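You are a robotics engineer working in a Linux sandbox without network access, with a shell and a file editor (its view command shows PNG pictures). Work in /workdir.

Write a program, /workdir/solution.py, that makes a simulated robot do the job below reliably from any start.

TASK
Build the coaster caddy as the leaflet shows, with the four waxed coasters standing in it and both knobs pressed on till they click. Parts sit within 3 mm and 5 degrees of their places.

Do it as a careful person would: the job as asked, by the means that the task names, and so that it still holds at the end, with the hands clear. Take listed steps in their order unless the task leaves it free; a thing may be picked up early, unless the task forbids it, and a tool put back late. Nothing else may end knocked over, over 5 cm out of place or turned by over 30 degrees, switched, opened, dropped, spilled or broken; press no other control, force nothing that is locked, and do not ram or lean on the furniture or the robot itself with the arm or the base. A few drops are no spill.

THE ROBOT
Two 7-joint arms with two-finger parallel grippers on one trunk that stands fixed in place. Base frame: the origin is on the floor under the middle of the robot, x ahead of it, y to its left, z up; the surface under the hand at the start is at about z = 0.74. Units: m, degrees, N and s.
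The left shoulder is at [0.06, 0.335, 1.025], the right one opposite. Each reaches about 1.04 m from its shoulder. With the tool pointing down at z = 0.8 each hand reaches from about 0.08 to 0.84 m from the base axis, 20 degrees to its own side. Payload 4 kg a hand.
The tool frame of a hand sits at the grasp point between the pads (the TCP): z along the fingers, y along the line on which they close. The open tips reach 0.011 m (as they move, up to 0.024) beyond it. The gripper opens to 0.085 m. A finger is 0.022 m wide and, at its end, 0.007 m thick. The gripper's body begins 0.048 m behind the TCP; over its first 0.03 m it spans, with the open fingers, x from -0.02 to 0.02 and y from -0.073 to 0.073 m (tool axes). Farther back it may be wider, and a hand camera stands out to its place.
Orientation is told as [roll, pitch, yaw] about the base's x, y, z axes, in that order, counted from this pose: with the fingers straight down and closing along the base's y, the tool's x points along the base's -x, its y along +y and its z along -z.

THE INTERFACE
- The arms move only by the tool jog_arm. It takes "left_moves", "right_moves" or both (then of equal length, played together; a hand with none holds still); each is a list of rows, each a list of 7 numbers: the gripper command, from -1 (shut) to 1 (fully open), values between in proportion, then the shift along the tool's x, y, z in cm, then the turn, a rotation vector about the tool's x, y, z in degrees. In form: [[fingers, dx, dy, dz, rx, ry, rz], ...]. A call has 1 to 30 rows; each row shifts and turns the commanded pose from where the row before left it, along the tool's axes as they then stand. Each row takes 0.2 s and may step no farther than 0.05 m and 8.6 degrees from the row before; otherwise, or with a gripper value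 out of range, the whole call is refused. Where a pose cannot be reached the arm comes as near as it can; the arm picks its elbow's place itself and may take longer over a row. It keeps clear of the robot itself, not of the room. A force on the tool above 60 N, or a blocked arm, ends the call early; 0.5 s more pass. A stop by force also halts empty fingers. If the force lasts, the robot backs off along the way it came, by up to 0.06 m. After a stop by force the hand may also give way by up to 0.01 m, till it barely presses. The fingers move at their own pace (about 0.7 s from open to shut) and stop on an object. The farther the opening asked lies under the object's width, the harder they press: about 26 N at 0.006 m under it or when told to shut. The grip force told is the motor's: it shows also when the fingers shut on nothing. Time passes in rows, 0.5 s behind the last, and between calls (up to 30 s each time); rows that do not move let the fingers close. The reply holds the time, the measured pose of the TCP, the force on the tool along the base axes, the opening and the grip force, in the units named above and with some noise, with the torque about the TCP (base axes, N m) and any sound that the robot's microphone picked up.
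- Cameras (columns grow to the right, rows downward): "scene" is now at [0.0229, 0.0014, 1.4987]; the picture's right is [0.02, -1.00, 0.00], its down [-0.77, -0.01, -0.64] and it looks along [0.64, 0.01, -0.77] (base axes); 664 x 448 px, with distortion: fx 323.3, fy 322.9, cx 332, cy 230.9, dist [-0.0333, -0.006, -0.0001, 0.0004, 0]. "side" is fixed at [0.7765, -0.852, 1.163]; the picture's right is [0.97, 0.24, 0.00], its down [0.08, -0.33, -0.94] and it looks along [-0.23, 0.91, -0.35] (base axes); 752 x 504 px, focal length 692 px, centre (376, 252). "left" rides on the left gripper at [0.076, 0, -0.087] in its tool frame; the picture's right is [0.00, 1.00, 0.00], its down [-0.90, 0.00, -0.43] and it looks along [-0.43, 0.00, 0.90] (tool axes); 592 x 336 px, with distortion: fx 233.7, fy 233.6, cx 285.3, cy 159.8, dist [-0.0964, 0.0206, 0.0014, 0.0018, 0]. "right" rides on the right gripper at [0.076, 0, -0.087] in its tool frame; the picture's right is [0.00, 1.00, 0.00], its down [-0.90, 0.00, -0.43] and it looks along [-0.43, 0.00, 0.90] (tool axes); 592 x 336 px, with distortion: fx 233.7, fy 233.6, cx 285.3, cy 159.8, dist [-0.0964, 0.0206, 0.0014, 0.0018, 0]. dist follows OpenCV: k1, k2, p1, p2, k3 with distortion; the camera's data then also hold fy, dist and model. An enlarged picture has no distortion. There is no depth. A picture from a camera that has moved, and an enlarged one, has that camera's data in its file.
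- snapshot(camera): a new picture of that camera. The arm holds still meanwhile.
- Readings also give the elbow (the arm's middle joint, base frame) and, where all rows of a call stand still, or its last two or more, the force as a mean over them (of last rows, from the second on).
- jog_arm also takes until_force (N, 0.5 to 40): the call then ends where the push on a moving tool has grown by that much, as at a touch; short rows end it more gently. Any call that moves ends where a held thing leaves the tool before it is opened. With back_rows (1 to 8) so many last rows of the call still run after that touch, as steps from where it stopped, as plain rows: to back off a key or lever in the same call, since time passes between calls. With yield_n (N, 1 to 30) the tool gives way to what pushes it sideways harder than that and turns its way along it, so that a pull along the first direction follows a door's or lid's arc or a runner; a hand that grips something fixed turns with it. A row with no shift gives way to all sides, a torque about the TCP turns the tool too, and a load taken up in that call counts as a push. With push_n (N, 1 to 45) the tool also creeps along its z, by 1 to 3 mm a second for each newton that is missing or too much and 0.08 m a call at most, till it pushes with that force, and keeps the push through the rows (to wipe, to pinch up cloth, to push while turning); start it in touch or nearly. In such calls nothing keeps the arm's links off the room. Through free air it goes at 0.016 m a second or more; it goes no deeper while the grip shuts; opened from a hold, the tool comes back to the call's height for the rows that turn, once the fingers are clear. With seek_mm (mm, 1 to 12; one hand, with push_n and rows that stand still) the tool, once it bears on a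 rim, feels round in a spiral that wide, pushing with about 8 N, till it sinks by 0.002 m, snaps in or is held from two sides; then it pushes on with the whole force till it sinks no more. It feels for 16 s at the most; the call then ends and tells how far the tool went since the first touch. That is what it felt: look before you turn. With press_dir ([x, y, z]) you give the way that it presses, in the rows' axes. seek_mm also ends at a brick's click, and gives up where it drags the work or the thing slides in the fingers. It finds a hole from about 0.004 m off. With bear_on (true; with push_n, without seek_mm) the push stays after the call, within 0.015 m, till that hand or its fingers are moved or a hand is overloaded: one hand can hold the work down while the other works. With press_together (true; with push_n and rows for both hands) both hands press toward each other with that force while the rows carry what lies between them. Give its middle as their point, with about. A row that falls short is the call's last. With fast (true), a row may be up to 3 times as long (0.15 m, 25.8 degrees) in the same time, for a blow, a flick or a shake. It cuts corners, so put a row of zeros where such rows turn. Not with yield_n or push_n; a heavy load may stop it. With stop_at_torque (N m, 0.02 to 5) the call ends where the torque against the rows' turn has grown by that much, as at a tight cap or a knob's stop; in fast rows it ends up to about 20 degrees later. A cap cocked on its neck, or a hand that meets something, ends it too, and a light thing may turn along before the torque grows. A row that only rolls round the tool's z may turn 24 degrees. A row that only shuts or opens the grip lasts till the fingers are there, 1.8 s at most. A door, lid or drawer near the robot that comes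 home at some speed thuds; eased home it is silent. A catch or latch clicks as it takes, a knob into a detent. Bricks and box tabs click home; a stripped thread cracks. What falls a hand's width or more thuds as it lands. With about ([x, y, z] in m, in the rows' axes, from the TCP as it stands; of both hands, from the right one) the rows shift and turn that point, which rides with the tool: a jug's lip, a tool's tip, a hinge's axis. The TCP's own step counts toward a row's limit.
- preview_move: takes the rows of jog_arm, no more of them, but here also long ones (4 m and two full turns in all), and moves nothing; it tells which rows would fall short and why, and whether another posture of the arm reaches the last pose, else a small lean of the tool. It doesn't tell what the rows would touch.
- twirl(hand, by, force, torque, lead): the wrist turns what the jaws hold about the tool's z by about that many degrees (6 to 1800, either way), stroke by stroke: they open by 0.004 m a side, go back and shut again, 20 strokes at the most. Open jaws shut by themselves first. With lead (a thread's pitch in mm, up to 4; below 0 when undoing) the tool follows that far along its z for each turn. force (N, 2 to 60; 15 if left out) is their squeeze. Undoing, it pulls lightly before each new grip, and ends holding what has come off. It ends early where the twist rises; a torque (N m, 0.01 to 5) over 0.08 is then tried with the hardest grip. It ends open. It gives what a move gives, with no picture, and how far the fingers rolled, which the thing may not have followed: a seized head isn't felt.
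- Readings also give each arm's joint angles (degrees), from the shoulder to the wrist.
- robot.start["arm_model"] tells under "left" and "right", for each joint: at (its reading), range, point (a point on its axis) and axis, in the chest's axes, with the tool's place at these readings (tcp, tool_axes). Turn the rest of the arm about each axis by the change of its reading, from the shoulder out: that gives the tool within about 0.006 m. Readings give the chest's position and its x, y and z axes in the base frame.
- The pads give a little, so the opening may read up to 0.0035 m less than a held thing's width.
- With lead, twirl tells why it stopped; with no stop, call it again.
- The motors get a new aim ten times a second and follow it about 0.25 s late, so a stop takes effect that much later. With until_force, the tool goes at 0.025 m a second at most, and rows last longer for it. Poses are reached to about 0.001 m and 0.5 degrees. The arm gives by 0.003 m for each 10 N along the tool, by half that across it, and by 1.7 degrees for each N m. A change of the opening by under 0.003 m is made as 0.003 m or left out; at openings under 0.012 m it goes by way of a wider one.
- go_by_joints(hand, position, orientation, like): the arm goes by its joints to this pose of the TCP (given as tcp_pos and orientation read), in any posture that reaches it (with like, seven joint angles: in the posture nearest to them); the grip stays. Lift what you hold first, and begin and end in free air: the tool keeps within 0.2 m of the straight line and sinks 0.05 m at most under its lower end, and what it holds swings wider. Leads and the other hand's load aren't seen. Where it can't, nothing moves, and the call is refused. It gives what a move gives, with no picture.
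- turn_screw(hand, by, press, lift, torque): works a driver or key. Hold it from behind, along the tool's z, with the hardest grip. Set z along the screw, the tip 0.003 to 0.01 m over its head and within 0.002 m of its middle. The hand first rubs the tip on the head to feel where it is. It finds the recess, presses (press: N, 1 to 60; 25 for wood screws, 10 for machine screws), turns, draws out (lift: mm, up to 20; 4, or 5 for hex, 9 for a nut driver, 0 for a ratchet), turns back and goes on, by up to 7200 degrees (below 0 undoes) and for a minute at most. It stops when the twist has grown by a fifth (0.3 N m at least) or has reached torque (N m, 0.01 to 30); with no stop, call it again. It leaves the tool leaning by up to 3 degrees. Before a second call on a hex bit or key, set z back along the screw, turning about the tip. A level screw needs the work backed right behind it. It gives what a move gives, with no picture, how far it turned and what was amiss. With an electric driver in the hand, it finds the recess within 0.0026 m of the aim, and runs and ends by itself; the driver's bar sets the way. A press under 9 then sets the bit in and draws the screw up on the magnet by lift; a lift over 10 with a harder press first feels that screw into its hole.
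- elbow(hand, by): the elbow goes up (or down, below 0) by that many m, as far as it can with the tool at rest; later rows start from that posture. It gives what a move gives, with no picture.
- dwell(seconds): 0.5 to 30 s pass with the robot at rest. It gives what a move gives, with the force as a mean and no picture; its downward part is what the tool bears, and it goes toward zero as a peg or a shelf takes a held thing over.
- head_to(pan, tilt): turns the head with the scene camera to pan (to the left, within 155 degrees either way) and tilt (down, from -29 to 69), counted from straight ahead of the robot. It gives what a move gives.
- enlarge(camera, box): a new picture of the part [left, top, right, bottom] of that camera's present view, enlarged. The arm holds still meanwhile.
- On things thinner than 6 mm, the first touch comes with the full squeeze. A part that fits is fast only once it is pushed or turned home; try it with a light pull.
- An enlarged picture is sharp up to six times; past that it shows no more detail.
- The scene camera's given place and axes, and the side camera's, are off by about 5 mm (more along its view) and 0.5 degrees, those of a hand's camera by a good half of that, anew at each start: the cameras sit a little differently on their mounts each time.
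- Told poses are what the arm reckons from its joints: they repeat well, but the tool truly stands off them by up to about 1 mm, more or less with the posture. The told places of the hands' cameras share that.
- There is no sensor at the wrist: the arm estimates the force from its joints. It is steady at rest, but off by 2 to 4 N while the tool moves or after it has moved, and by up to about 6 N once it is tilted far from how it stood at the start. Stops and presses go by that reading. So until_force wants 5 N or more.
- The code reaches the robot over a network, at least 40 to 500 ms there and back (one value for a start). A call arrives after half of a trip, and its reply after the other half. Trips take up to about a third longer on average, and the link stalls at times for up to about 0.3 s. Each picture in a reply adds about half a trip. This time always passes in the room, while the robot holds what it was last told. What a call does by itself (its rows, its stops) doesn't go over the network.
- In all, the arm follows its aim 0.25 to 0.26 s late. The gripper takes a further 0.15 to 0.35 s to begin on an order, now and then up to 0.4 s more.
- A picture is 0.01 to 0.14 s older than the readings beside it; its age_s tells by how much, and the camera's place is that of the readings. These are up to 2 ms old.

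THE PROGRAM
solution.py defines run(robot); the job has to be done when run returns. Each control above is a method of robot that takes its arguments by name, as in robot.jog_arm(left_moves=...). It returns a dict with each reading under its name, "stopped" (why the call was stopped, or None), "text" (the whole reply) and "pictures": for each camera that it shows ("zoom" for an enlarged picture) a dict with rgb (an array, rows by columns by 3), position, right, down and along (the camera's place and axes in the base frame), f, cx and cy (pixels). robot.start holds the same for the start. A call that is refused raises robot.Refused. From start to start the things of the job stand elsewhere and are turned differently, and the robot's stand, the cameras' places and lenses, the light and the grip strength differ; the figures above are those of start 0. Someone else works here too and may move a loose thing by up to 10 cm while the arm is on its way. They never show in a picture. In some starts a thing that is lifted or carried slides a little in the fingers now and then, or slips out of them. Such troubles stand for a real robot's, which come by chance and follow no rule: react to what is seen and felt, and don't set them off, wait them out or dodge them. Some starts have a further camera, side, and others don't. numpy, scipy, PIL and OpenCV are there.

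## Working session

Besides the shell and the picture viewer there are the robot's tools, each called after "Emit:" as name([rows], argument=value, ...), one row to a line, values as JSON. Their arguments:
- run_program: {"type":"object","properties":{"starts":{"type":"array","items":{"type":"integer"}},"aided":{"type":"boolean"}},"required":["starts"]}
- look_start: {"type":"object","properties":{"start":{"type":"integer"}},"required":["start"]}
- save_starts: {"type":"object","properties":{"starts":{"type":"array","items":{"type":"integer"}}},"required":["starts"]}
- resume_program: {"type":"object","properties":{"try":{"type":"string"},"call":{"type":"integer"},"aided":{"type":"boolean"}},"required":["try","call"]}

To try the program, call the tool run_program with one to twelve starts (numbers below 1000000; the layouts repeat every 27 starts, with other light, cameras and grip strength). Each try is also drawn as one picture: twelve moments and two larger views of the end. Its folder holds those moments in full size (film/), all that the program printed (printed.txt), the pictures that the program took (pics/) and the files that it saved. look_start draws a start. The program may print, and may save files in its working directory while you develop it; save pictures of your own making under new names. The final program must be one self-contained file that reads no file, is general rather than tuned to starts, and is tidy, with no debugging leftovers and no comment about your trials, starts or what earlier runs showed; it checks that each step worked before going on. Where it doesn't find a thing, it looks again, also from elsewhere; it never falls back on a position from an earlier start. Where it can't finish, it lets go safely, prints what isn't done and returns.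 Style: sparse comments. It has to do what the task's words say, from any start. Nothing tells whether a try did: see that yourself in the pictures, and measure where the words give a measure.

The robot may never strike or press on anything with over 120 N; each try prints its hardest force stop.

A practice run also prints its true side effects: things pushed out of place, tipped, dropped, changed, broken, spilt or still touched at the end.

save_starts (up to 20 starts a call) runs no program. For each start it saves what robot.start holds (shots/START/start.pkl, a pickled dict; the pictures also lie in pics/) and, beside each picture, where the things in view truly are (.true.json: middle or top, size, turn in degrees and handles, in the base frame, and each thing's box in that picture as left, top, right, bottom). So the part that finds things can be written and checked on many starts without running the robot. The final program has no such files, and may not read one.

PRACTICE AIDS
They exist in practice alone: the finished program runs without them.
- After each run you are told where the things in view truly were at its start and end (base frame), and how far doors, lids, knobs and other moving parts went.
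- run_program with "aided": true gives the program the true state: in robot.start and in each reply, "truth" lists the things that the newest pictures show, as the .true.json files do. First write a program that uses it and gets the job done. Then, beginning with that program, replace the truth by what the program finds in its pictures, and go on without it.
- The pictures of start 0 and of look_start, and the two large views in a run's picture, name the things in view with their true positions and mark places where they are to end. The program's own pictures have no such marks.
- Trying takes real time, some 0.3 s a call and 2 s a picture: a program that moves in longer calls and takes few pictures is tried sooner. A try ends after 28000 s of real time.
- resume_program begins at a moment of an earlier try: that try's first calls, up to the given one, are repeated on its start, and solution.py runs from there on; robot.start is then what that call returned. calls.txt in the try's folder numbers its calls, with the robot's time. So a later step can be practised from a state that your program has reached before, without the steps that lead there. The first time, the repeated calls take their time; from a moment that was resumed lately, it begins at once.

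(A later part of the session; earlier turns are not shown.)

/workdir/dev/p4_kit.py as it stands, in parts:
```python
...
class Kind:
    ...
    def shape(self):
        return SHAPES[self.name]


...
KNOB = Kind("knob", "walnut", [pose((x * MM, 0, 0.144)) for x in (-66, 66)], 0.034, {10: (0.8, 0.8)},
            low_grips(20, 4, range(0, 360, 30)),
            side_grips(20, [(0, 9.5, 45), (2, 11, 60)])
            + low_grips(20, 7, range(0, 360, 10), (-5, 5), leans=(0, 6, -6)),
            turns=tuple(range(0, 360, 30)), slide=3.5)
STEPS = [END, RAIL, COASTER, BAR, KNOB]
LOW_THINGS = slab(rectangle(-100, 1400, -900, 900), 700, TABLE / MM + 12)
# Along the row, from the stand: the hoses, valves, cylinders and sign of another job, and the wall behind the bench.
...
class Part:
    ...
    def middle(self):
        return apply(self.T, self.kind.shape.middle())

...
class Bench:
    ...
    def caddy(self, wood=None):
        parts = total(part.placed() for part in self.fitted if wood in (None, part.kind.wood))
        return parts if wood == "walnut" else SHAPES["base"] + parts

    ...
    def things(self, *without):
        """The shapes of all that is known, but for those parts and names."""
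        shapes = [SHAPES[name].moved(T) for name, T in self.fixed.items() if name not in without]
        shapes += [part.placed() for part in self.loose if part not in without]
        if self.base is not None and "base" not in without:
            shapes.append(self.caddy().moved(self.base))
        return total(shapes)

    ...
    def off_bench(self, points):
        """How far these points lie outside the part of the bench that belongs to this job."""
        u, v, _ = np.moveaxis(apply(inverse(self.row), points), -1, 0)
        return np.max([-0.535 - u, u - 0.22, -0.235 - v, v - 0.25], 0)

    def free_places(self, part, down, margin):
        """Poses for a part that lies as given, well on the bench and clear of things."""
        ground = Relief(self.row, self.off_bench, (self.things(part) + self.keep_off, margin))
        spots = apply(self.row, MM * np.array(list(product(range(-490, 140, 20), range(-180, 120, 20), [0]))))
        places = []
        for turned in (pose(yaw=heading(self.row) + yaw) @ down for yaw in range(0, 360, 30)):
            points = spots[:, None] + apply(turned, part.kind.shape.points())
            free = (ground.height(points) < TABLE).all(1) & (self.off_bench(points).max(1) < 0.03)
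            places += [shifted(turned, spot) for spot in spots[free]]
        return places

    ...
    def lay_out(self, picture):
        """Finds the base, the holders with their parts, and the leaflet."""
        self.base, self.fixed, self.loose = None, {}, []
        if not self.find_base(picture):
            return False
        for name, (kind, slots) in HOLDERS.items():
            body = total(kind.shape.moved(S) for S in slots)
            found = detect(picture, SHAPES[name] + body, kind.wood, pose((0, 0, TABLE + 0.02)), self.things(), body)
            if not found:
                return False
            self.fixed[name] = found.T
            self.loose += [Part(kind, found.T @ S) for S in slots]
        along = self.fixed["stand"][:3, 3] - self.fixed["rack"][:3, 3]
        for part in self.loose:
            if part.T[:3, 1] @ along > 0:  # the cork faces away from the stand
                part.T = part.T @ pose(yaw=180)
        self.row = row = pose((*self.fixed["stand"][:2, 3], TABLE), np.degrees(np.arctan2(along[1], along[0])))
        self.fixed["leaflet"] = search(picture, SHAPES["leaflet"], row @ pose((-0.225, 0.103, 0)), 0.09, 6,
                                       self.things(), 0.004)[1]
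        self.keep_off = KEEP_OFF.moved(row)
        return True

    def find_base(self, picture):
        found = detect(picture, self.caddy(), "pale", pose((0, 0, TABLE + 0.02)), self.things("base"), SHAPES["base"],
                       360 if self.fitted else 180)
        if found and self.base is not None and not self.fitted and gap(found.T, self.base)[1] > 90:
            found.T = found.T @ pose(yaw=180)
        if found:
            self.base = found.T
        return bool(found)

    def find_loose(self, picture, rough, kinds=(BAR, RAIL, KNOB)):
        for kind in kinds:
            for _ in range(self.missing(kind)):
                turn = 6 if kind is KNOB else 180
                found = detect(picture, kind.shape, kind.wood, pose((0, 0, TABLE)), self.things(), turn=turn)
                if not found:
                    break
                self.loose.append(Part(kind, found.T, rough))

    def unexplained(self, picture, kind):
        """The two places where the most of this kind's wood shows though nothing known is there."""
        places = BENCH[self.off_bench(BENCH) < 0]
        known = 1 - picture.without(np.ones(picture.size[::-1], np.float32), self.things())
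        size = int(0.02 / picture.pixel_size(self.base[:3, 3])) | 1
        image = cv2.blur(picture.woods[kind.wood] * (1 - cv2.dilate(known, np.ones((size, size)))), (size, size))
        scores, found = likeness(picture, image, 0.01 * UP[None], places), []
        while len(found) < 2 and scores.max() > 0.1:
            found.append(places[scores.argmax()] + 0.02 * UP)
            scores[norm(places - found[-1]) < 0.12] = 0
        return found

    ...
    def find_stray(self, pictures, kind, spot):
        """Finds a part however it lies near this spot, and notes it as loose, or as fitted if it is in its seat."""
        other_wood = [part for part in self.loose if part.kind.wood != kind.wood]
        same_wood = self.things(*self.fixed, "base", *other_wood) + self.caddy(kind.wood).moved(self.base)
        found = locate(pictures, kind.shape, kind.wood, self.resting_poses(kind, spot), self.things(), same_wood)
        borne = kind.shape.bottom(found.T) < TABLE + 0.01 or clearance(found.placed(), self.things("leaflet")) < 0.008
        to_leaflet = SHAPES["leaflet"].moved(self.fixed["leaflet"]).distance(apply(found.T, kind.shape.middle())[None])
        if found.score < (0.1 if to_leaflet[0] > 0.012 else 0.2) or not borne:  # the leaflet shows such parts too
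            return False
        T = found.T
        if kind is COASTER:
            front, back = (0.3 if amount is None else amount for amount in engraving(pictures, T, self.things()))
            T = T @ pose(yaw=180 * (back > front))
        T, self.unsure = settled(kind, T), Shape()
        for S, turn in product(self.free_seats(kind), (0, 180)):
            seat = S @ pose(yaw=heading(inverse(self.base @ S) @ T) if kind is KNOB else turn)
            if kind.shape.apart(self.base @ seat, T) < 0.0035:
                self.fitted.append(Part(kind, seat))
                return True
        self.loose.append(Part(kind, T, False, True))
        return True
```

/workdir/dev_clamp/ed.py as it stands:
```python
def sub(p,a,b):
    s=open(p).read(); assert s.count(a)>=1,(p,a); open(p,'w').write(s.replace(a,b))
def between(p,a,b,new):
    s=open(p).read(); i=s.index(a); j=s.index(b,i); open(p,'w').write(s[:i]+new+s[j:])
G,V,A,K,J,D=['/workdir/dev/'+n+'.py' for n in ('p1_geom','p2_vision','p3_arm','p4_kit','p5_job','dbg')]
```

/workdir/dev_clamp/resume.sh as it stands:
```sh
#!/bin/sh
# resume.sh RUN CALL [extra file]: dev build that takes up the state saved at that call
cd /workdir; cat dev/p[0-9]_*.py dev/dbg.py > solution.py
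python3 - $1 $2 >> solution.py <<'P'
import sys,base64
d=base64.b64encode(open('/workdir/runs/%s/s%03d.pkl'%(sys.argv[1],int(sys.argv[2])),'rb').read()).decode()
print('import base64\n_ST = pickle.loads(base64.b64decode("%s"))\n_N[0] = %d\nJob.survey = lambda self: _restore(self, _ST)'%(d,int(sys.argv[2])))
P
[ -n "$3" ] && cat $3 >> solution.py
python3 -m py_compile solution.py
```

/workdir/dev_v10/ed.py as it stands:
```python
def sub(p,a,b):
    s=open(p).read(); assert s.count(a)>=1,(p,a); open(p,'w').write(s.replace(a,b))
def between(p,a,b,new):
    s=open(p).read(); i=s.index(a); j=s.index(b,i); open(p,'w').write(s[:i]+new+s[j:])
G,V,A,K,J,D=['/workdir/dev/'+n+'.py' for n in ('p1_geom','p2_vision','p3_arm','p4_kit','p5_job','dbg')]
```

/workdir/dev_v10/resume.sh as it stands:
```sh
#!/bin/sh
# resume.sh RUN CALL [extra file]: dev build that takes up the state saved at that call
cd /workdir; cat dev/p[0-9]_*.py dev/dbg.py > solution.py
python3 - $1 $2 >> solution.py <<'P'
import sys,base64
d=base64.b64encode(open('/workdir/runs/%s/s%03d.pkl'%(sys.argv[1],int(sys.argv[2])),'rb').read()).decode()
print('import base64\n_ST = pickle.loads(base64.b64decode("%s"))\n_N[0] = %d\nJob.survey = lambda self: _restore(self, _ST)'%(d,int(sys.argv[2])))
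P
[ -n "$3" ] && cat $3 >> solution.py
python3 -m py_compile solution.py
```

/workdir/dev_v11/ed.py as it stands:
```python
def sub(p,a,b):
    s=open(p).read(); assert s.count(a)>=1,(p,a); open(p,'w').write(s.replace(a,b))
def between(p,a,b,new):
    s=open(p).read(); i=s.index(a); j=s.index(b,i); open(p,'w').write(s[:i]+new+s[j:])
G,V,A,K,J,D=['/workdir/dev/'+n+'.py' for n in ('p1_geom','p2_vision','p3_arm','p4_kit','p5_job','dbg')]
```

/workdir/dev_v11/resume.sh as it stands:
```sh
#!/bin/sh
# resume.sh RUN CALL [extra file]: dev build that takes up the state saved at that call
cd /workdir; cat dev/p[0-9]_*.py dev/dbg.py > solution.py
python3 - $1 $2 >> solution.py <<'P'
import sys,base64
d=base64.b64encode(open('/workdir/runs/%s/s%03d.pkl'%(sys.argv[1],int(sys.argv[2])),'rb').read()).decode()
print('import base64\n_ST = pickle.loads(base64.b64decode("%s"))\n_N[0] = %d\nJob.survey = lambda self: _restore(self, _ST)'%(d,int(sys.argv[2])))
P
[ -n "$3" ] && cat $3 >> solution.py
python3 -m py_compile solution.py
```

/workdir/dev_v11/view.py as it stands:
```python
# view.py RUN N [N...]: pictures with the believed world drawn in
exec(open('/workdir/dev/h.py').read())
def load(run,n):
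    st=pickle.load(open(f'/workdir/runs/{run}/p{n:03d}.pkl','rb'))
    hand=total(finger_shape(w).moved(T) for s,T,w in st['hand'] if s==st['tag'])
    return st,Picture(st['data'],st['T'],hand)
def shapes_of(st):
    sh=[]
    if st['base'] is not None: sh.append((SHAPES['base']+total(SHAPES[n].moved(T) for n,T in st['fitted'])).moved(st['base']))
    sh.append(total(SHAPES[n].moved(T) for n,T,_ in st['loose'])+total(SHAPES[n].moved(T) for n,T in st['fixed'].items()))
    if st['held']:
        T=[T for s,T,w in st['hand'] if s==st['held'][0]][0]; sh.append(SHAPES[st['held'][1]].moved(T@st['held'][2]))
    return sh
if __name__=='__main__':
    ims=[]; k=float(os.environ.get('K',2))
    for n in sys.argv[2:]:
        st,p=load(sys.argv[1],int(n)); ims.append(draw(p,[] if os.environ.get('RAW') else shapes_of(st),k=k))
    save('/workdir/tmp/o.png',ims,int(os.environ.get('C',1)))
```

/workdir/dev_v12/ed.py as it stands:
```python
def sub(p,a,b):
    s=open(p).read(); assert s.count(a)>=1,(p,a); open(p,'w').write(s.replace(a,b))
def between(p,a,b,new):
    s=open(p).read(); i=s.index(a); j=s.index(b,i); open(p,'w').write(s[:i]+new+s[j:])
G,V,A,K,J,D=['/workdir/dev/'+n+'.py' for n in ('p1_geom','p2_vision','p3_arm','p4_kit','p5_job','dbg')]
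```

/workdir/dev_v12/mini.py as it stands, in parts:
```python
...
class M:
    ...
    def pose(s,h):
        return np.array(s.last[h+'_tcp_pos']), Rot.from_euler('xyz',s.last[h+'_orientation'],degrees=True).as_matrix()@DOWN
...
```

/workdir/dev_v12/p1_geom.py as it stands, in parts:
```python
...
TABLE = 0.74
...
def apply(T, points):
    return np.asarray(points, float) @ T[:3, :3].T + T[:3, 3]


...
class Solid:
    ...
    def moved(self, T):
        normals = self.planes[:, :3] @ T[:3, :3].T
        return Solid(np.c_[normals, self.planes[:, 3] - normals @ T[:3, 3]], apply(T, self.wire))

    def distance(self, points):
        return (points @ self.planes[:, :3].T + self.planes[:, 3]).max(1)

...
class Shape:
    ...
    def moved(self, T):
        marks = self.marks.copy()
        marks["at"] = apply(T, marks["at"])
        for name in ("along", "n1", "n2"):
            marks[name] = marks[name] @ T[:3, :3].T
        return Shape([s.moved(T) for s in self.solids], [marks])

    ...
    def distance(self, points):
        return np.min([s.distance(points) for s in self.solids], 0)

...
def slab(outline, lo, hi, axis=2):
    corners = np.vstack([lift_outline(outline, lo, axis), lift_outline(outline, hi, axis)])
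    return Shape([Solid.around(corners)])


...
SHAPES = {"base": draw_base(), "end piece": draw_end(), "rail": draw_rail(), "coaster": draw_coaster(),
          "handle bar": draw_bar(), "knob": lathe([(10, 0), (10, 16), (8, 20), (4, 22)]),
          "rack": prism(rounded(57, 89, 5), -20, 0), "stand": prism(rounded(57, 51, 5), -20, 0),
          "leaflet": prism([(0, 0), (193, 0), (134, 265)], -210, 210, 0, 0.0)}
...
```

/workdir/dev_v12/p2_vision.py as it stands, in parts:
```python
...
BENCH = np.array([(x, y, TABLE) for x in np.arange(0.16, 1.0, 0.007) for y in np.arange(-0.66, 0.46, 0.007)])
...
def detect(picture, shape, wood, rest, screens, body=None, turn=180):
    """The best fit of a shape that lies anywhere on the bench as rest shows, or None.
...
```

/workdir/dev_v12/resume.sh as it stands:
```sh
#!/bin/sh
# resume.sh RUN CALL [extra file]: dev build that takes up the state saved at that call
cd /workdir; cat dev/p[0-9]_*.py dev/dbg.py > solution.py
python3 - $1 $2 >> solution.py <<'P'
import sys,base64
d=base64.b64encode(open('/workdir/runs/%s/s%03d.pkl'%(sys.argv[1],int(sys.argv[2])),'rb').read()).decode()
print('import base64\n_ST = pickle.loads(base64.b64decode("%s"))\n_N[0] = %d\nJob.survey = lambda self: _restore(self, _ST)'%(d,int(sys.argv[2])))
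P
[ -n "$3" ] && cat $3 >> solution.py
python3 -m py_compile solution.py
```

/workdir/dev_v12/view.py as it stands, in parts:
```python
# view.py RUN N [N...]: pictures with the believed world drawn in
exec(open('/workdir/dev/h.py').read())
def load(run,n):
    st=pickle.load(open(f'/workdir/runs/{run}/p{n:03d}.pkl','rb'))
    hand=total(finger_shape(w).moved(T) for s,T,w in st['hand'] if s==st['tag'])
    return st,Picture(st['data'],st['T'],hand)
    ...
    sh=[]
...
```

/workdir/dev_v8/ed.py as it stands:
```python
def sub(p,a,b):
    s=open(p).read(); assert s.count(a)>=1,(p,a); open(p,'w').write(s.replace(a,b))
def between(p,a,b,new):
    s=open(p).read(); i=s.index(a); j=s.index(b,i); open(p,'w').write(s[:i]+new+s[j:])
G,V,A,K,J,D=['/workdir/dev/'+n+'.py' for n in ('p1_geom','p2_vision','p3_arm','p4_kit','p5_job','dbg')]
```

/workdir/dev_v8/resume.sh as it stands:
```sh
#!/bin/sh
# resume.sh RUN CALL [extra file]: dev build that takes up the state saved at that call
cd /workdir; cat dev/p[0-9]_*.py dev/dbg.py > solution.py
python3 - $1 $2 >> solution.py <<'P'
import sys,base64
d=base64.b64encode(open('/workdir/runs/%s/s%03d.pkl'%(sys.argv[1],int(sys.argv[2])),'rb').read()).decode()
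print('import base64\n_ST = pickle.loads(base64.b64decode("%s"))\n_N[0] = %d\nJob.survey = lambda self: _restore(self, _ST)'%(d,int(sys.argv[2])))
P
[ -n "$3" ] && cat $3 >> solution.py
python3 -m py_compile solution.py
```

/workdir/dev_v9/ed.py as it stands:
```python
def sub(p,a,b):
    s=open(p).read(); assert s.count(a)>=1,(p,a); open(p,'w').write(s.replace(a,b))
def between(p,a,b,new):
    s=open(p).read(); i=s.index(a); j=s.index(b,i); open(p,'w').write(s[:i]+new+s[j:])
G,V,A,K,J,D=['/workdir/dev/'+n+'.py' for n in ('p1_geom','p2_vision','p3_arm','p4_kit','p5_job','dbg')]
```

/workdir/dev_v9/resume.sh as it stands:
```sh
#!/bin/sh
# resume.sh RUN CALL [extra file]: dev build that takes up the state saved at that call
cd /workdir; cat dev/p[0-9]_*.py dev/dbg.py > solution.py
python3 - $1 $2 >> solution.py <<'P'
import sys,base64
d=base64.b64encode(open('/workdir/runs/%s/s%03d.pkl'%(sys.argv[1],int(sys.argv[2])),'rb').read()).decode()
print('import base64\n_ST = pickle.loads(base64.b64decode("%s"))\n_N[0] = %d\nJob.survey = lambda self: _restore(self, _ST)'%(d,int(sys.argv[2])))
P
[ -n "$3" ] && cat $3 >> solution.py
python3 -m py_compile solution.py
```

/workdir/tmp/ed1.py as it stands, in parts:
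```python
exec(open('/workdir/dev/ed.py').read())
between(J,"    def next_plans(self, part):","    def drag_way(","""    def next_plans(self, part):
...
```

```bash
cd /workdir && grep -n "TROUBLE" runs/068_start221/log.txt; awk '/PLAN knob/{c++} c==1' runs/068_start221/log.txt | grep -v preview | cut -c1-220 | head -24; echo; grep -n "PLAN knob\|LOCATED" runs/068_start221/log.txt runs/068_start216/log.txt | cut -c1-250
```

```text
391: 715 TROUBLE the fingers didn't close on the knob
 699 PLAN knob Grip left cost 1.74 part (326.8 -274.0 740.0 | [ 0.  0. -0.]) grip (0.0 0.0 28.0 | [ 0.  0. 30.]) rock 0 seat (66.0 0.0 144.0 | [  0.   0. -90.]) 0
 702   #258 t526 l 1  [0.4297, -0.1818, 0.988] [0.0, 0.0, 90.3] F [0.8, -0.6, -1.1] w 0.0499 J [54 49 -2 42  1 89 35]  
 704   #259 t529 l 10  [0.3259, -0.2746, 0.8619] [0.1, -0.1, 30.1] F [-0.6, -0.6, -1.2] w 0.0853 J [ 62  59 -13  46  11  76  79]  
 707   #261 snapshot left
 707     fit check_base sup 0.92 m 0.69 n 529 chg [-0.9  -0.08 -0.25 -0.06 -0.07  0.09] (428.4 -182.1 759.7 | [-0.1 -0.1  0.1])
 707     fit check_part sup 1.00 m 0.97 n 24 chg [ 0.97  0.96 -0.26  0.01 -0.02  0.  ] (327.8 -273.0 739.7 | [ 0. -0.  0.])
 707     fit check_part sup 1.00 m 0.97 n 24 chg [ 0.97  0.96 -0.26  0.01 -0.02  0.  ] (327.8 -273.0 739.7 | [ 0. -0.  0.])
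 707     fit check_part sup 1.00 m 0.96 n 26 chg [ 1.43  0.24 -0.36  0.   -0.    0.  ] (467.2 -452.3 739.6 | [ 0. -0. -0.])
 707     fit check_part sup 1.00 m 0.96 n 26 chg [ 1.43  0.24 -0.36  0.   -0.    0.  ] (467.2 -452.3 739.6 | [ 0. -0. -0.])
 710   #262 t534 l 4  [0.3277, -0.2729, 0.8609] [0.1, 0.0, 30.2] F [-0.7, -0.7, -2.3] w 0.0365 J [ 62  58 -13  46  11  76  79]  
 714   #263 t538 l 19 {'until_force': 10} [0.3284, -0.273, 0.7675] [0.1, 0.0, 30.2] F [1.3, -0.6, -1.1] w 0.0365 J [ 61  64 -12  52  12  65  78]  
 715   #264 t540 l 2  [0.3285, -0.2731, 0.7678] [0.1, 0.0, 30.2] F [1.3, -0.9, -1.3] w 0.0 J [ 61  64 -12  52  12  65  78]  
 715 TROUBLE the fingers didn't close on the knob
 718   #266 t542 l 5  [0.3273, -0.2728, 0.8579] [0.0, 0.1, 30.2] F [0.2, -1.7, -1.5] w 0.0 J [ 61  59 -13  47  12  76  78]  
 723   #267 t548 l 27  [0.2846, 0.5638, 1.0007] [-0.2, 0.1, 102.0] F [0.5, -1.9, -0.4] w 0.0853 J [-20   5  29 111  -3  65 128]  
 725   #268 t551 l 8  [0.1321, 0.7498, 1.0802] [0.0, 0.0, 129.7] F [0.7, -1.2, -0.6] w 0.0853 J [-46  19  50  83 -15  85 146]  
 727   #271 t553 r 1  [0.129, -0.7498, 1.0783] [0.0, 0.0, -130.0] F [-2.2, 0.3, -0.6] w 0.0847 J [-59  16  30  83  -8  83 139]  
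 730   #272 t557 r 18  [0.3453, -0.3241, 0.8555] [0.3, -29.8, 108.9] F [-1.6, 1.9, 1.0] w 0.0847 J [ -4  30  26 121 -37  62 -16]  
 733   #274 snapshot right
 736   #277 t561 r 3  [0.3451, -0.3252, 0.8971] [0.0, -29.7, 109.0] F [-1.7, 2.3, 1.6] w 0.0847 J [ -2  25  27 119 -33  68 -21]  
 741   #278 t567 r 27  [0.3009, -0.1985, 0.8984] [3.4, -27.7, -78.0] F [-0.4, -1.3, -0.6] w 0.0847 J [ 46  20 -10 123  30  59  26]  
 742   #279 t568 r 1  [0.2992, -0.193, 0.8983] [0.0, -29.8, -71.0] F [-0.6, -1.6, -0.7] w 0.0847 J [ 47  22 -12 122  31  61  30]  
 744   #281 snapshot right
 746   #284 t571 r 1  [0.2994, -0.1931, 0.8984] [0.1, -29.8, -71.1] F [-0.6, -1.8, -0.7] w 0.0847 J [ 47  22 -12 122  31  61  30]  

runs/068_start221/log.txt:378: 699 PLAN knob Grip left cost 1.74 part (326.8 -274.0 740.0 | [ 0.  0. -0.]) grip (0.0 0.0 28.0 | [ 0.  0. 30.]) rock 0 seat (66.0 0.0 144.0 | [  0.   0. -90.]) 0
runs/068_start221/log.txt:422: 770 LOCATED knob True loose [('(263.1 -223.0 740.0 | [   0.     0.  -163.5])', array([ 263.1, -223. ,  751. ]))] fitted 9
runs/068_start221/log.txt:429: 805 PLAN knob Grip left cost 2.02 part (263.1 -223.0 740.0 | [   0.     0.  -163.5]) grip (0.0 0.0 28.0 | [  0.   0. 120.]) rock 0 seat (66.0 0.0 144.0 | [  0.   0. 120.]) 0
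runs/068_start221/log.txt:468: 892 PLAN knob Grip right cost 1.84 part (467.2 -452.3 740.0 | [0. 0. 0.]) grip (0.0 0.0 28.0 | [  0.   0. -30.]) rock 0 seat (-66.0 0.0 144.0 | [  0.   0. -90.]) 0
runs/068_start216/log.txt:329: 566 LOCATED coaster True loose [] fitted 7
runs/068_start216/log.txt:409: 738 PLAN knob Grip left cost 1.76 part (533.0 -120.2 740.0 | [0. 0. 0.]) grip (0.0 0.0 28.0 | [  0.   0. 120.]) rock 0 seat (66.0 0.0 144.0 | [   0.    0. -120.]) 0
runs/068_start216/log.txt:444: 830 PLAN knob Grip left cost 12.53 part (206.6 407.2 740.0 | [0. 0. 0.]) grip (6.2 10.7 28.1 | [   0.  -36. -120.]) rock 0 seat (-66.0 0.0 144.0 | [  0.   0. -90.]) 0
runs/068_start216/log.txt:473: 866 LOCATED knob True loose [('(168.1 448.4 744.8 | [142.8   0.1  89.3])', array([174.7, 448.3, 736. ]))] fitted 10
runs/068_start216/log.txt:504: 979 PLAN knob Drag left cost 1.47 part (168.1 448.4 744.8 | [142.8   0.1  89.3]) grip (5.7 5.7 -22.2 | [-180.   20. -135.]) rock 37 seat False 0.0
runs/068_start216/log.txt:533:1005 LOCATED knob False loose [] fitted 10
runs/068_start216/log.txt:542:1018 PLAN knob Grip right cost 3.38 part (848.3 -249.4 740.0 | [0. 0. 0.]) grip (-8.5 0.0 29.2 | [  0. -24.   0.]) rock 0 seat (-66.0 0.0 144.0 | [   0.    0. -150.]) 0
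```

```bash
cd /workdir && sed -n 1,8p runs/068_start216/log.txt | cut -c1-200; sed -n 443,543p runs/068_start216/log.txt | grep -v "preview" | cut -c1-200; ls runs/068_start216/p*.pkl | tr '\n' ' ' | sed 's/runs.068_start216.//g'
```

```text
   0 calibrate left 0.93 [ 1.21  1.28  0.25  0.05 -0.05 -0.09]
   0 calibrate right 0.92 [ 0.28  0.55 -0.45  0.01  0.04  0.04]
   5   #1 t6 l 21  [0.1307, 0.7489, 1.0806] [-0.1, -0.1, 130.0] F [-0.9, 0.3, -1.1] w 0.0851 J [-103   18  -31   81    9   83  122]  
  11   #2 t12 r 22  [0.1307, -0.7497, 1.0802] [0.0, 0.1, -129.9] F [0.8, 1.5, 0.0] w 0.0851 J [-69  16  16  82  -4  83 135]  
  14   #4 snapshot scene
  17   #5 enlarge scene
  23 STATE at call 5
  28   #6 preview every row is in reach
 830 PLAN knob Grip left cost 12.53 part (206.6 407.2 740.0 | [0. 0. 0.]) grip (6.2 10.7 28.1 | [   0.  -36. -120.]) rock 0 seat (-66.0 0.0 144.0 | [  0.   0. -90.]) 0
 831   #318 t628 l 1  [0.617, 0.0673, 0.9801] [0.4, -1.3, 136.2] F [-0.9, -0.2, -1.7] w 0.0 J [23 48 -7 46  5 88 16]  
 834   #319 t632 l 16  [0.2129, 0.4167, 0.8339] [0.4, -35.9, -120.0] F [2.3, 0.8, -1.2] w 0.0851 J [-33  34  18 126 -18  59   5]  
 837   #321 snapshot left
 837     fit check_part sup 0.58 m 0.23 n 26 chg [-0.25 -0.27 -0.08  0.    0.    0.  ] (206.3 406.9 739.9 | [0. 0. 0.])
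 837     fit check_part sup 0.69 m 0.48 n 26 chg [-0.08  0.37 -0.06  0.    0.01  0.  ] (218.5 425.6 739.9 | [0. 0. 0.])
 839   #324 t635 l 1  [0.2119, 0.416, 0.8337] [0.4, -35.9, -120.0] F [1.9, 0.5, -2.6] w 0.0851 J [-33  34  18 126 -18  59   5]  
 841   #325 t638 l 10  [0.2613, 0.404, 0.8457] [0.2, -29.8, 177.7] F [-0.9, -0.7, -1.1] w 0.0851 J [ -7  30   6 121   5  58  11]  
 844   #327 snapshot left
 846   #330 t640 l 1  [0.2609, 0.4041, 0.8457] [0.1, -29.8, 178.0] F [-1.3, -0.9, -1.3] w 0.0851 J [ -7  30   6 121   5  58  11]  
 848   #331 t644 l 14  [0.2074, 0.4621, 0.846] [-0.2, -29.8, -91.4] F [0.3, -0.6, 0.4] w 0.0851 J [-43  28  25 129 -25  58   0]  
 850   #333 snapshot left
 851   #336 t646 l 1  [0.2076, 0.4619, 0.8461] [-0.2, -29.8, -91.6] F [0.4, -0.6, 0.3] w 0.0851 J [-43  28  25 129 -25  58   0]  
 853   #337 t648 l 9  [0.2548, 0.4326, 0.8454] [-0.1, -29.9, -152.1] F [1.2, -0.7, -0.2] w 0.0851 J [-19  31  12 119  -5  60   7]  
 856   #339 snapshot left
 858   #342 t651 l 1  [0.2545, 0.4328, 0.8455] [-0.1, -29.9, -151.9] F [1.1, -0.8, -0.2] w 0.0851 J [-19  31  12 119  -5  60   7]  
 859   #343 t652 l 5  [0.235, 0.4528, 0.8465] [-0.1, -30.0, -121.6] F [1.7, -0.2, -1.1] w 0.0851 J [-31  30  18 122 -16  60   3]  
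 861   #345 snapshot left
 861     fit check_base sup 0.60 m 0.43 n 160 chg [ 4.11 -3.41  0.64  0.   -0.05 -1.74] (670.2 16.6 760.6 | [ 0.  -0.  -1.7])
 866   locate score 0.10 match 0.43 n 105 (168.1 448.4 744.8 | [-142.8   -0.7  -89.9])
 866 LOCATED knob True loose [('(168.1 448.4 744.8 | [142.8   0.1  89.3])', array([174.7, 448.3, 736. ]))] fitted 10
 866       truth []
 866 STATE at call 345
 926   #347 t684 l 1  [0.2355, 0.453, 0.8577] [-0.1, -29.8, -121.7] F [0.3, -0.1, -1.5] w 0.0851 J [-31  29  19 121 -15  62   2]  
 929   #348 t688 l 17  [0.1304, 0.7512, 1.0788] [0.1, -0.1, 129.8] F [-0.3, -2.0, 0.1] w 0.0851 J [-72  16  12  82  -3  83 134]  
 979 PLAN knob Drag left cost 1.47 part (168.1 448.4 744.8 | [142.8   0.1  89.3]) grip (5.7 5.7 -22.2 | [-180.   20. -135.]) rock 37 seat False 0.0
 979   #375 t694 l 1  [0.1306, 0.7509, 1.0789] [0.0, -0.2, 129.9] F [-0.2, -2.5, 0.0] w 0.0851 J [-72  16  12  82  -3  82 134]  
 982   #376 t698 l 14  [0.1742, 0.4535, 0.8438] [0.0, -20.3, -135.6] F [2.5, -0.7, -0.8] w 0.0851 J [-35  20  14 136  -4  45   8]  
 983   #378 snapshot left
 983     fit check_part sup 0.46 m 0.31 n 26 chg [ 1.41  0.77 -0.   -0.   -0.    0.  ] (169.5 449.2 744.8 | [-0. -0.  0.])
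 983     fit check_part sup 0.62 m 0.38 n 26 chg [ 0.01 -1.55  0.1  -0.01 -0.01 -0.  ] (192.1 440.8 744.9 | [-0. -0.  0.])
 985   #381 t700 l 1  [0.1744, 0.4538, 0.8445] [0.2, -20.2, -135.7] F [2.3, -0.1, -1.6] w 0.0851 J [-36  20  14 136  -4  45   9]  
 986   #382 t703 l 8  [0.2297, 0.4432, 0.8317] [0.1, -29.9, 174.4] F [1.5, -1.7, -1.6] w 0.0851 J [-15  30   3 126  12  52  13]  
 988   #384 snapshot left
 989   #387 t705 l 1  [0.2297, 0.4432, 0.8316] [0.1, -29.8, 174.6] F [1.5, -1.5, -1.4] w 0.0851 J [-15  30   3 126  12  52  13]  
 991   #388 t709 l 14  [0.18, 0.5028, 0.8319] [0.2, -29.8, -95.5] F [0.2, -0.7, -1.7] w 0.0851 J [-53  32  21 124 -20  57   4]  
 993   #390 snapshot left
 994   #393 t711 l 1  [0.1801, 0.5027, 0.8321] [0.2, -29.8, -95.6] F [0.5, -0.3, -1.8] w 0.0851 J [-53  32  20 124 -20  57   4]  
 995   #394 t712 l 5  [0.2066, 0.493, 0.8314] [-0.1, -30.1, -125.3] F [0.0, -0.7, -0.2] w 0.0851 J [-40  33  15 120  -9  58   7]  
 997   #396 snapshot left
 998   #399 t715 l 1  [0.2066, 0.4931, 0.8313] [-0.1, -30.1, -125.2] F [0.0, -0.7, -0.1] w 0.0851 J [-40  33  15 120  -9  58   7]  
 999   #400 t716 l 5  [0.2249, 0.4717, 0.8317] [0.1, -30.1, -155.5] F [0.0, -1.3, -1.2] w 0.0851 J [-28  32   9 121   1  57  11]  
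1001   #402 snapshot left
1001     fit check_base sup 0.58 m 0.39 n 220 chg [ 0.1  -0.61  0.04 -0.14  0.13 -0.77] (670.3 16.0 760.0 | [-0.1  0.1 -0.8])
1005   locate score 0.06 match 0.66 n 14 (212.5 679.0 750.1 | [-89.7  -3.9 -63.2])
1005 LOCATED knob False loose [] fitted 10
1005       truth []
1009   #404 t723 l 1  [0.2246, 0.4712, 0.8496] [0.1, -29.9, -155.4] F [1.4, 0.2, -1.8] w 0.0851 J [-28  30   9 120   2  60  11]  
1012   #405 t726 l 12  [0.1307, 0.7491, 1.0791] [0.2, -0.1, 129.9] F [0.0, 0.2, -1.4] w 0.0851 J [-74  16   9  82  -2  83 133]  
1014   #407 snapshot scene
1015   #408 enlarge scene
1015 STATE at call 408
1018 PLAN knob Grip right cost 3.38 part (848.3 -249.4 740.0 | [0. 0. 0.]) grip (-8.5 0.0 29.2 | [  0. -24.   0.]) rock 0 seat (-66.0 0.0 144.0 | [   0.    0. -150.]) 0
p005.pkl p011.pkl p016.pkl p021.pkl p028.pkl p034.pkl p039.pkl p043.pkl p050.pkl p056.pkl p061.pkl p065.pkl p094.pkl p099.pkl p104.pkl p130.pkl p135.pkl p140.pkl p149.pkl p155.pkl p160.pkl p164.pkl p168.pkl p177.pkl p187.pkl p192.pkl p197.pkl p207.pkl p213.pkl p220.pkl p227.pkl p233.pkl p240.pkl p245.pkl p251.pkl p261.pkl p271.pkl p276.pkl p281.pkl p288.pkl p294.pkl p299.pkl p304.pkl p321.pkl p327.pkl p333.pkl p339.pkl p345.pkl p378.pkl p384.pkl p390.pkl p396.pkl p402.pkl p408.pkl p414.pkl p419.pkl p424.pkl 
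```

```bash
cd /workdir && K=1.0 C=2 python3 dev/view.py 068_start216 299 304 321 327 333 378 2>&1 | tail -2; python3 - <<'E'
import pickle,glob,numpy as np
for f in sorted(glob.glob('/workdir/runs/068_start216/p*.pkl'))[:45]:
    st=pickle.load(open(f,'rb')); print(f[-8:],[(n[0],(T[:2,3]*1000).round().astype(int).tolist(),r) for n,T,r in st['loose'] if n=='knob'])
E
sed -n 225,300p dev/p2_vision.py
```

```text
p005.pkl []
p011.pkl [('k', [529, -124], True), ('k', [848, -249], True)]
p016.pkl [('k', [532, -119], False), ('k', [848, -249], True)]
p021.pkl [('k', [532, -119], False), ('k', [848, -249], True)]
p028.pkl [('k', [532, -119], False), ('k', [848, -249], True)]
p034.pkl [('k', [532, -119], False), ('k', [848, -249], True)]
p039.pkl [('k', [532, -119], False), ('k', [849, -245], False)]
p043.pkl [('k', [532, -119], False), ('k', [849, -245], False)]
p050.pkl [('k', [532, -119], False), ('k', [849, -245], False)]
p056.pkl [('k', [532, -119], False), ('k', [849, -245], False)]
p061.pkl [('k', [533, -120], False)]
p065.pkl [('k', [533, -120], False)]
p094.pkl [('k', [533, -120], False)]
p099.pkl [('k', [533, -120], False)]
p104.pkl [('k', [533, -120], False)]
p130.pkl [('k', [533, -120], False)]
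p135.pkl [('k', [533, -120], False)]
p140.pkl [('k', [533, -120], False)]
p149.pkl [('k', [533, -120], False)]
p155.pkl [('k', [533, -120], False)]
p160.pkl [('k', [533, -120], False)]
p164.pkl [('k', [533, -120], False)]
p168.pkl [('k', [533, -120], False)]
p177.pkl [('k', [533, -120], False)]
p187.pkl [('k', [533, -120], False)]
p192.pkl [('k', [533, -120], False)]
p197.pkl [('k', [533, -120], False)]
p207.pkl [('k', [533, -120], False)]
p213.pkl [('k', [533, -120], False)]
p220.pkl [('k', [533, -120], False)]
p227.pkl [('k', [533, -120], False)]
p233.pkl [('k', [533, -120], False)]
p240.pkl [('k', [533, -120], False)]
p245.pkl [('k', [533, -120], False), ('k', [207, 407], False)]
p251.pkl [('k', [533, -120], False), ('k', [207, 407], False)]
p261.pkl [('k', [533, -120], False), ('k', [207, 407], False)]
p271.pkl [('k', [533, -120], False), ('k', [207, 407], False)]
p276.pkl [('k', [533, -120], False), ('k', [207, 407], False)]
p281.pkl [('k', [533, -120], False), ('k', [207, 407], False)]
p288.pkl [('k', [533, -120], False), ('k', [207, 407], False)]
p294.pkl [('k', [533, -120], False), ('k', [207, 407], False)]
p299.pkl [('k', [207, 407], False)]
p304.pkl [('k', [207, 407], False)]
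p321.pkl [('k', [207, 407], False)]
p327.pkl []
    shifts = np.array([(x, y, 0.0) for x in grid for y in grid if np.hypot(x, y) <= span]) @ T[:3, :3].T
    angle = np.degrees(1.5 * step / max(norm(shape.marks["at"][:, :2]).max(), step))
    best = (0.0, T)
    for yaw in np.arange(-int(turn / angle), int(turn / angle) + 1) * angle:
        turned = T @ pose(yaw=yaw)
        marks = picture.visible(shape.moved(turned), screens)
        if len(marks) < 6:
            continue
        marks = marks[::1 + len(marks) // 160]
        layer = direction_of(*picture.normals(marks)[2].T)
        pixels = picture.project(marks["at"] + shifts[:, None]).round().astype(int)
        x, y = np.clip(pixels, 0, picture.size - 1).transpose(2, 0, 1)
        scores = (layers[layer, y, x] * picture.inside(pixels)) @ marks["share"] / marks["share"].sum()
        if scores.max() > best[0]:
            best = (scores.max(), shifted(turned, shifts[scores.argmax()]))
    return best


def probes(shape, off=0.013, level=True):
    """Points inside a shape, and a level ring or a whole shell round it."""
    corners = shape.points()
    cloud = np.random.default_rng(0).uniform(corners.min(0) - 0.02, corners.max(0) + 0.02, (6000, 3))
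    core = cloud[shape.distance(cloud) < -0.002][:60]
    if level:
        cloud[:, 2] = core[:, 2].mean()
    return core, cloud[abs(shape.distance(cloud) - off) < 0.003][:40]


def likeness(picture, image, points, places):
    pixels = picture.project(points + places[:, None])
    return (sample(image, pixels) * picture.inside(pixels, 0)).mean(1)


def detect(picture, shape, wood, rest, screens, body=None, turn=180):
    """The best fit of a shape that lies anywhere on the bench as rest shows, or None.

    The body is the part of the shape that is made of that wood. Its colour
    proposes poses, and the edges judge them.
    """
    image = picture.without(picture.woods[wood], screens)
    core, ring = probes((body or shape).moved(rest))
    places = BENCH - (0, 0, TABLE)
    pixels = picture.project(places + core.mean(0))
    near = sample(cv2.dilate(image, np.ones((9, 9))), pixels[None])[0]
    places = places[(near > 0.5) & picture.inside(pixels)]
    proposals = []
    for yaw in np.arange(0, turn, 6) if len(places) else []:
        within, beside = (likeness(picture, image, apply(pose(yaw=yaw), points), places) for points in (core, ring))
        scores = within - 0.6 * beside
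        proposals += [(scores[i], pose(places[i], yaw)) for i in np.argsort(-scores)[:40] if scores[i] > 0.3]
    best, tried = None, []
    for _, P in sorted(proposals, key=lambda proposal: -proposal[0]):
        if len(tried) < 5 and all(d > 0.02 or 20 < a < turn - 20 for d, a in (gap(P, Q) for Q in tried)):
            tried.append(P)
            guess = refit(picture, shape, P @ rest, screens, 0.012, 8 if turn > 6 else 0)
            colour = likeness(picture, image, apply(guess.T @ inverse(rest), core), np.zeros((1, 3)))[0]
            guess.score = guess.support * colour
            if guess.seen > 8 and guess.score > (best.score if best else 0.4):
                best = guess
    return best


def refit(picture, shape, T, screens, span, turn):
    """Fits a shape that lies level, within this span and turn of T."""
    upright = pose(T[:3, 3])
    guess = Guess(shape.moved(inverse(upright) @ T), upright, spread(5, 5, 0.7, 0.2, 0.2, 2 if turn else 0))
    if span:
        guess.T = search(picture, guess.shape, upright, span, turn, screens)[1]
    fit([picture], guess, screens, 0.003)
    guess.shape, guess.T = shape, pose((*guess.T[:2, 3], T[2, 3]), heading(guess.T)) @ inverse(upright) @ T
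    return guess


def shown(picture, shape, screens):
    """The share of a placed shape that nothing hides."""
    core = probes(shape)[0]
```

View /workdir/tmp/o.png

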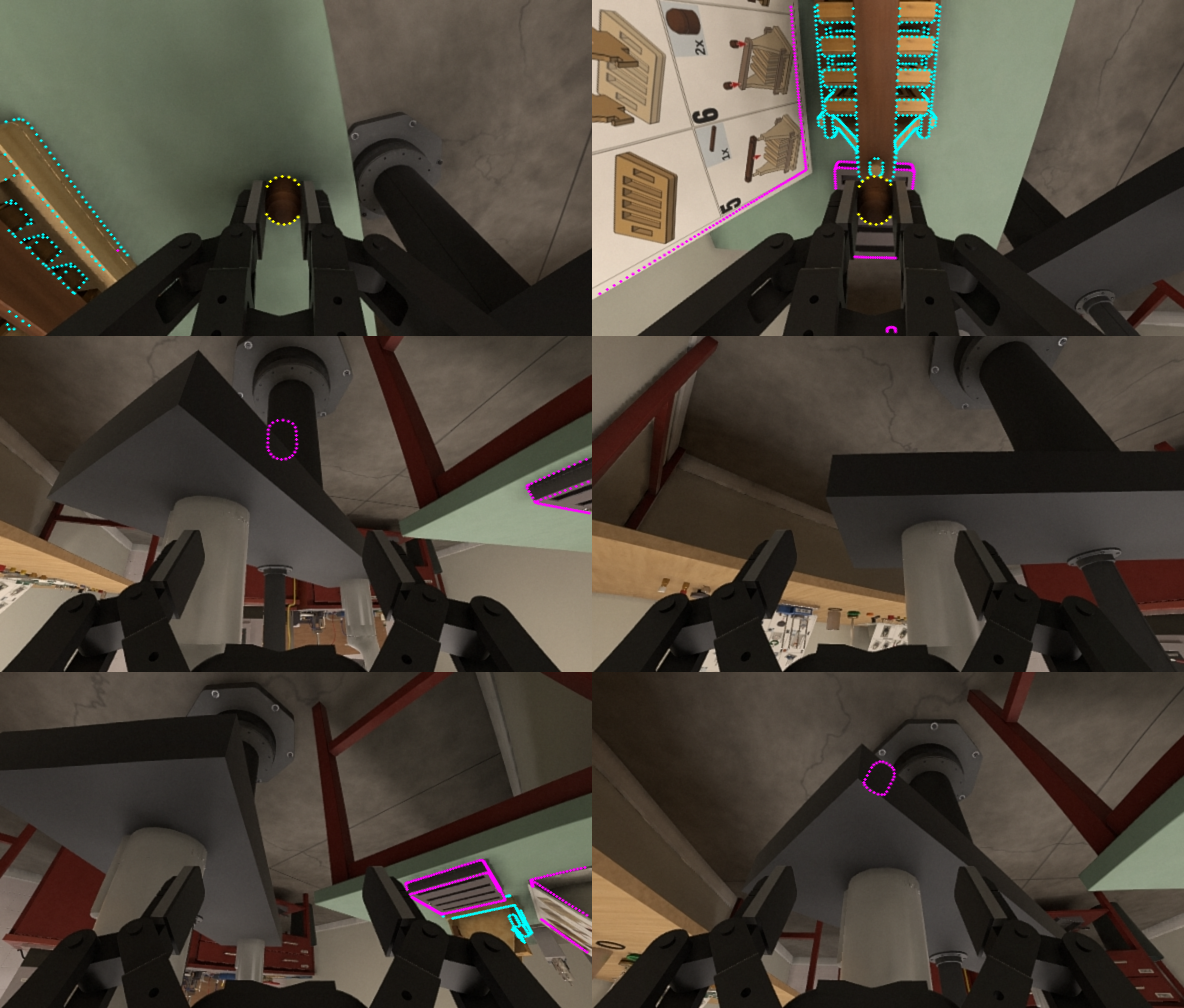

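```bash
cd /workdir && grep -n "BENCH\b" dev/p*.py | grep -v plan_test; python3 - <<'E'
exec(open('/workdir/dev/ed.py').read())
sub(V,'''def detect(picture, shape, wood, rest, screens, body=None, turn=180):
    """The best fit of a shape that lies anywhere on the bench as rest shows, or None.''','''def detect(picture, shape, wood, rest, screens, places, body=None, turn=180):
    """The best fit of a shape that lies at one of these places on the bench as rest shows, or None.''')
sub(V,'''    places = BENCH - (0, 0, TABLE)
''','''    places = places - (0, 0, TABLE)
''')
sub(K,'''    def free_places(self, part, down, margin):''','''    def places(self, margin=0.06):
        """The places on that part of the bench, or within this margin of it."""
        return BENCH if self.row is None else BENCH[self.off_bench(BENCH) < margin]

    def free_places(self, part, down, margin):''')
sub(K,'''        self.base, self.fixed, self.loose = None, {}, []
''','''        self.base, self.fixed, self.loose, raised_top = None, {}, [], pose((0, 0, TABLE + 0.02))
'''.replace(", raised_top = None, {}, [], pose((0, 0, TABLE + 0.02))"," = None, {}, []"))
sub(K,'''found = detect(picture, SHAPES[name] + body, kind.wood, pose((0, 0, TABLE + 0.02)), self.things(), body)''','''found = detect(picture, SHAPES[name] + body, kind.wood, BOARD, self.things(), self.places(), body)''')
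sub(K,'''        found = detect(picture, self.caddy(), "pale", pose((0, 0, TABLE + 0.02)), self.things("base"), SHAPES["base"],
                       360 if self.fitted else 180)''','''        found = detect(picture, self.caddy(), "pale", BOARD, self.things("base"), self.places(), SHAPES["base"],
                       360 if self.fitted else 180)''')
sub(K,'''                turn = 6 if kind is KNOB else 180
                found = detect(picture, kind.shape, kind.wood, pose((0, 0, TABLE)), self.things(), turn=turn)''','''                found = detect(picture, kind.shape, kind.wood, pose((0, 0, TABLE)), self.things(), self.places(),
                               turn=6 if kind is KNOB else 180)''')
sub(K,'''        places = BENCH[self.off_bench(BENCH) < 0]
''','''        places = self.places(0.0)
''')
sub(K,'''LOW_THINGS = slab(''','''BOARD = pose((0, 0, TABLE + 0.02))  # how the base and the holders lie
LOW_THINGS = slab(''')
sub(K,'''        to_leaflet = SHAPES["leaflet"].moved(self.fixed["leaflet"]).distance(apply(found.T, kind.shape.middle())[None])
        if found.score < (0.1 if to_leaflet[0] > 0.012 else 0.2) or not borne:  # the leaflet shows such parts too
            return False
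''','''        middle = apply(found.T, kind.shape.middle())
        on_leaflet = SHAPES["leaflet"].moved(self.fixed["leaflet"]).distance(middle[None])[0] < 0.012
        if found.score < 0.1 + 0.1 * on_leaflet or not borne or self.off_bench(middle) > 0.06:
            return False  # the leaflet's drawings and the floor can look like a part
''')
E
cat /tmp/bash_jobs.1000/ffbae00bc37e/stdout; sort -n tmp/pa.txt tmp/pb.txt | sed 's/\[[^]]*\]//g'
```

```text
dev/p2_vision.py:5:BENCH = np.array([(x, y, TABLE) for x in np.arange(0.16, 1.0, 0.007) for y in np.arange(-0.66, 0.46, 0.007)])
dev/p2_vision.py:120:        pixels = self.project(BENCH)
dev/p2_vision.py:266:    places = BENCH - (0, 0, TABLE)
dev/p4_kit.py:335:        places = BENCH[self.off_bench(BENCH) < 0]
0 Er1.8 Er1.8 Rr0.6 Rl1.7 Cl2.4 Cl4.5 Cl5.9 Cr6.0 Hl1.9 Kl2.1 Kr3.4 38s
1 Er0.5 Er0.5 Rr0.8 Rr2.4 Cl2.6 Cl4.5 Cl4.6 Cl4.7 Hl0.8 Kr2.0 Kr2.5 71s
2 Er1.9 Er1.9 Rr0.6 Rl1.5 Cl2.4 Cl4.3 Cl4.3 Cl5.1 Hl1.6 Kr4.5 **Grip knob** Kr2.9 38s
3 Er0.7 Er0.7 Rl0.8 Rr2.5 Cr2.5 Cr4.5 Cl5.1 Cl5.2 Hl1.4 Kr1.9 Kr2.1 89s
4 Er0.5 Er0.5 Rl0.6 Rr2.0 Cl2.4 Cr4.4 Cr4.5 Cl4.7 Hr0.8 Kr1.9 Kl1.9 70s
5 Er0.6 Er0.5 Rl0.8 Rr1.1 Cr2.6 Cl4.5 Cl4.6 Cl4.7 Hr1.0 Kr1.8 Kl2.1 43s
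6 Er0.8 Er0.7 Rl0.8 Rr1.6 Cl2.6 Cl4.5 Cl4.6 Cl4.9 Hr0.8 Kr1.9 Kr2.5 72s
7 Er0.6 Er0.6 Rl0.7 Rl1.3 Cl2.6 Cl4.5 Cl4.5 Cr4.4 Hl0.9 Kr2.1 Kr2.7 50s
8 Er0.6 Er0.5 Rl0.7 Rl1.3 Cl2.4 Cl4.4 Cl4.5 Cl5.0 Hr1.7 Kr2.0 Kr2.6 61s
9 Er0.7 Er0.7 Rl0.8 Rr1.9 Cr2.5 Cr4.4 Cr4.4 Cr4.6 Hr1.3 Kr1.8 Kr2.0 46s
10 Er0.5 Er0.5 Rl0.7 Rr1.1 Cr2.5 Cr4.5 Cl4.6 Cl4.8 Hl0.9 Kr1.9 Kr1.9 59s
11 Er0.7 Er0.5 Rl0.6 Rr1.9 Cr2.5 Cr4.4 Cl4.5 Cl4.7 Hr0.8 Kr1.9 Kl2.2 45s
12 Er0.5 Er0.5 Rr0.8 Rr1.9 Cl2.7 Cr4.5 Cl4.7 Cl4.8 Hl0.8 Kr1.8 Kl2.1 56s
13 Er0.5 Er0.5 Rr0.7 Rr2.8 Cl2.6 Cl4.5 Cl4.5 Cl4.6 Hl0.9 Kl2.0 Kr2.6 81s
14 Er0.9 Er0.6 Rr0.7 Rr3.0 Cl2.4 Cl4.3 Cl4.3 Cl4.3 Hr1.4 Kr1.8 Kr2.7 49s
15 Er0.7 Er0.6 Rr0.8 Rr2.0 Cr2.4 Cr4.3 Cr4.4 Cr4.4 Hl2.1 Kr1.8 Kr2.7 61s
16 Er0.6 Er0.5 Rl0.8 Rr2.0 Cl2.5 Cl4.4 Cl4.5 Cl4.6 Hr2.7 Kr3.2 Kr3.1 62s
17 Er1.6 Er1.6 Rr0.6 Rl0.9 Cl2.3 Cl4.2 Cl4.4 Cl5.5 Hl2.6 Kr2.8 Kr4.1 31s
18 Er0.5 Er0.5 Rr0.8 Rr1.4 Cr2.5 Cl4.5 Cl4.5 Cl4.6 Hl0.9 Kr1.8 Kl2.5 58s
19 Er2.0 El4.0 Rl0.9 Rr3.7 Cl3.0 Cl5.0 Cl5.2 Cl5.3 Hl2.0 Kr2.1 Kr3.6 37s
21 Er0.6 Er0.6 Rr0.7 Rr1.4 Cr2.6 Cr4.5 Cl4.5 Cl4.3 Hr1.0 Kr1.9 Kr2.6 51s
```

```bash
cd /workdir && sleep 100; sort -n tmp/pa.txt tmp/pb.txt | sed 's/\[[^]]*\]//g' | tail -7; pkill -f plan_test; awk 'length>120' dev/p[0-9]*.py; dev/resume.sh 068_start218 160
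```

```text
17 Er1.6 Er1.6 Rr0.6 Rl0.9 Cl2.3 Cl4.2 Cl4.4 Cl5.5 Hl2.6 Kr2.8 Kr4.1 31s
18 Er0.5 Er0.5 Rr0.8 Rr1.4 Cr2.5 Cl4.5 Cl4.5 Cl4.6 Hl0.9 Kr1.8 Kl2.5 58s
19 Er2.0 El4.0 Rl0.9 Rr3.7 Cl3.0 Cl5.0 Cl5.2 Cl5.3 Hl2.0 Kr2.1 Kr3.6 37s
20 Er0.6 Er0.6 Rl0.6 Rl1.7 Cl2.5 Cl4.4 Cl4.5 Cl4.6 Hr1.0 Kr1.8 Kl2.7 70s
21 Er0.6 Er0.6 Rr0.7 Rr1.4 Cr2.6 Cr4.5 Cl4.5 Cl4.3 Hr1.0 Kr1.9 Kr2.6 51s
22 Er1.8 Er1.8 Rr0.7 Rl3.6 Cl2.6 Cr5.9 Cr6.0 Cr6.0 Hl1.9 Kl2.7 Kr3.1 54s
23 Er0.7 Er0.7 Rl0.8 Rr2.8 Cr2.5 Cr4.4 Cr4.6 Cr4.5 Hr1.2 Kr1.9 Kl2.1 85s
```

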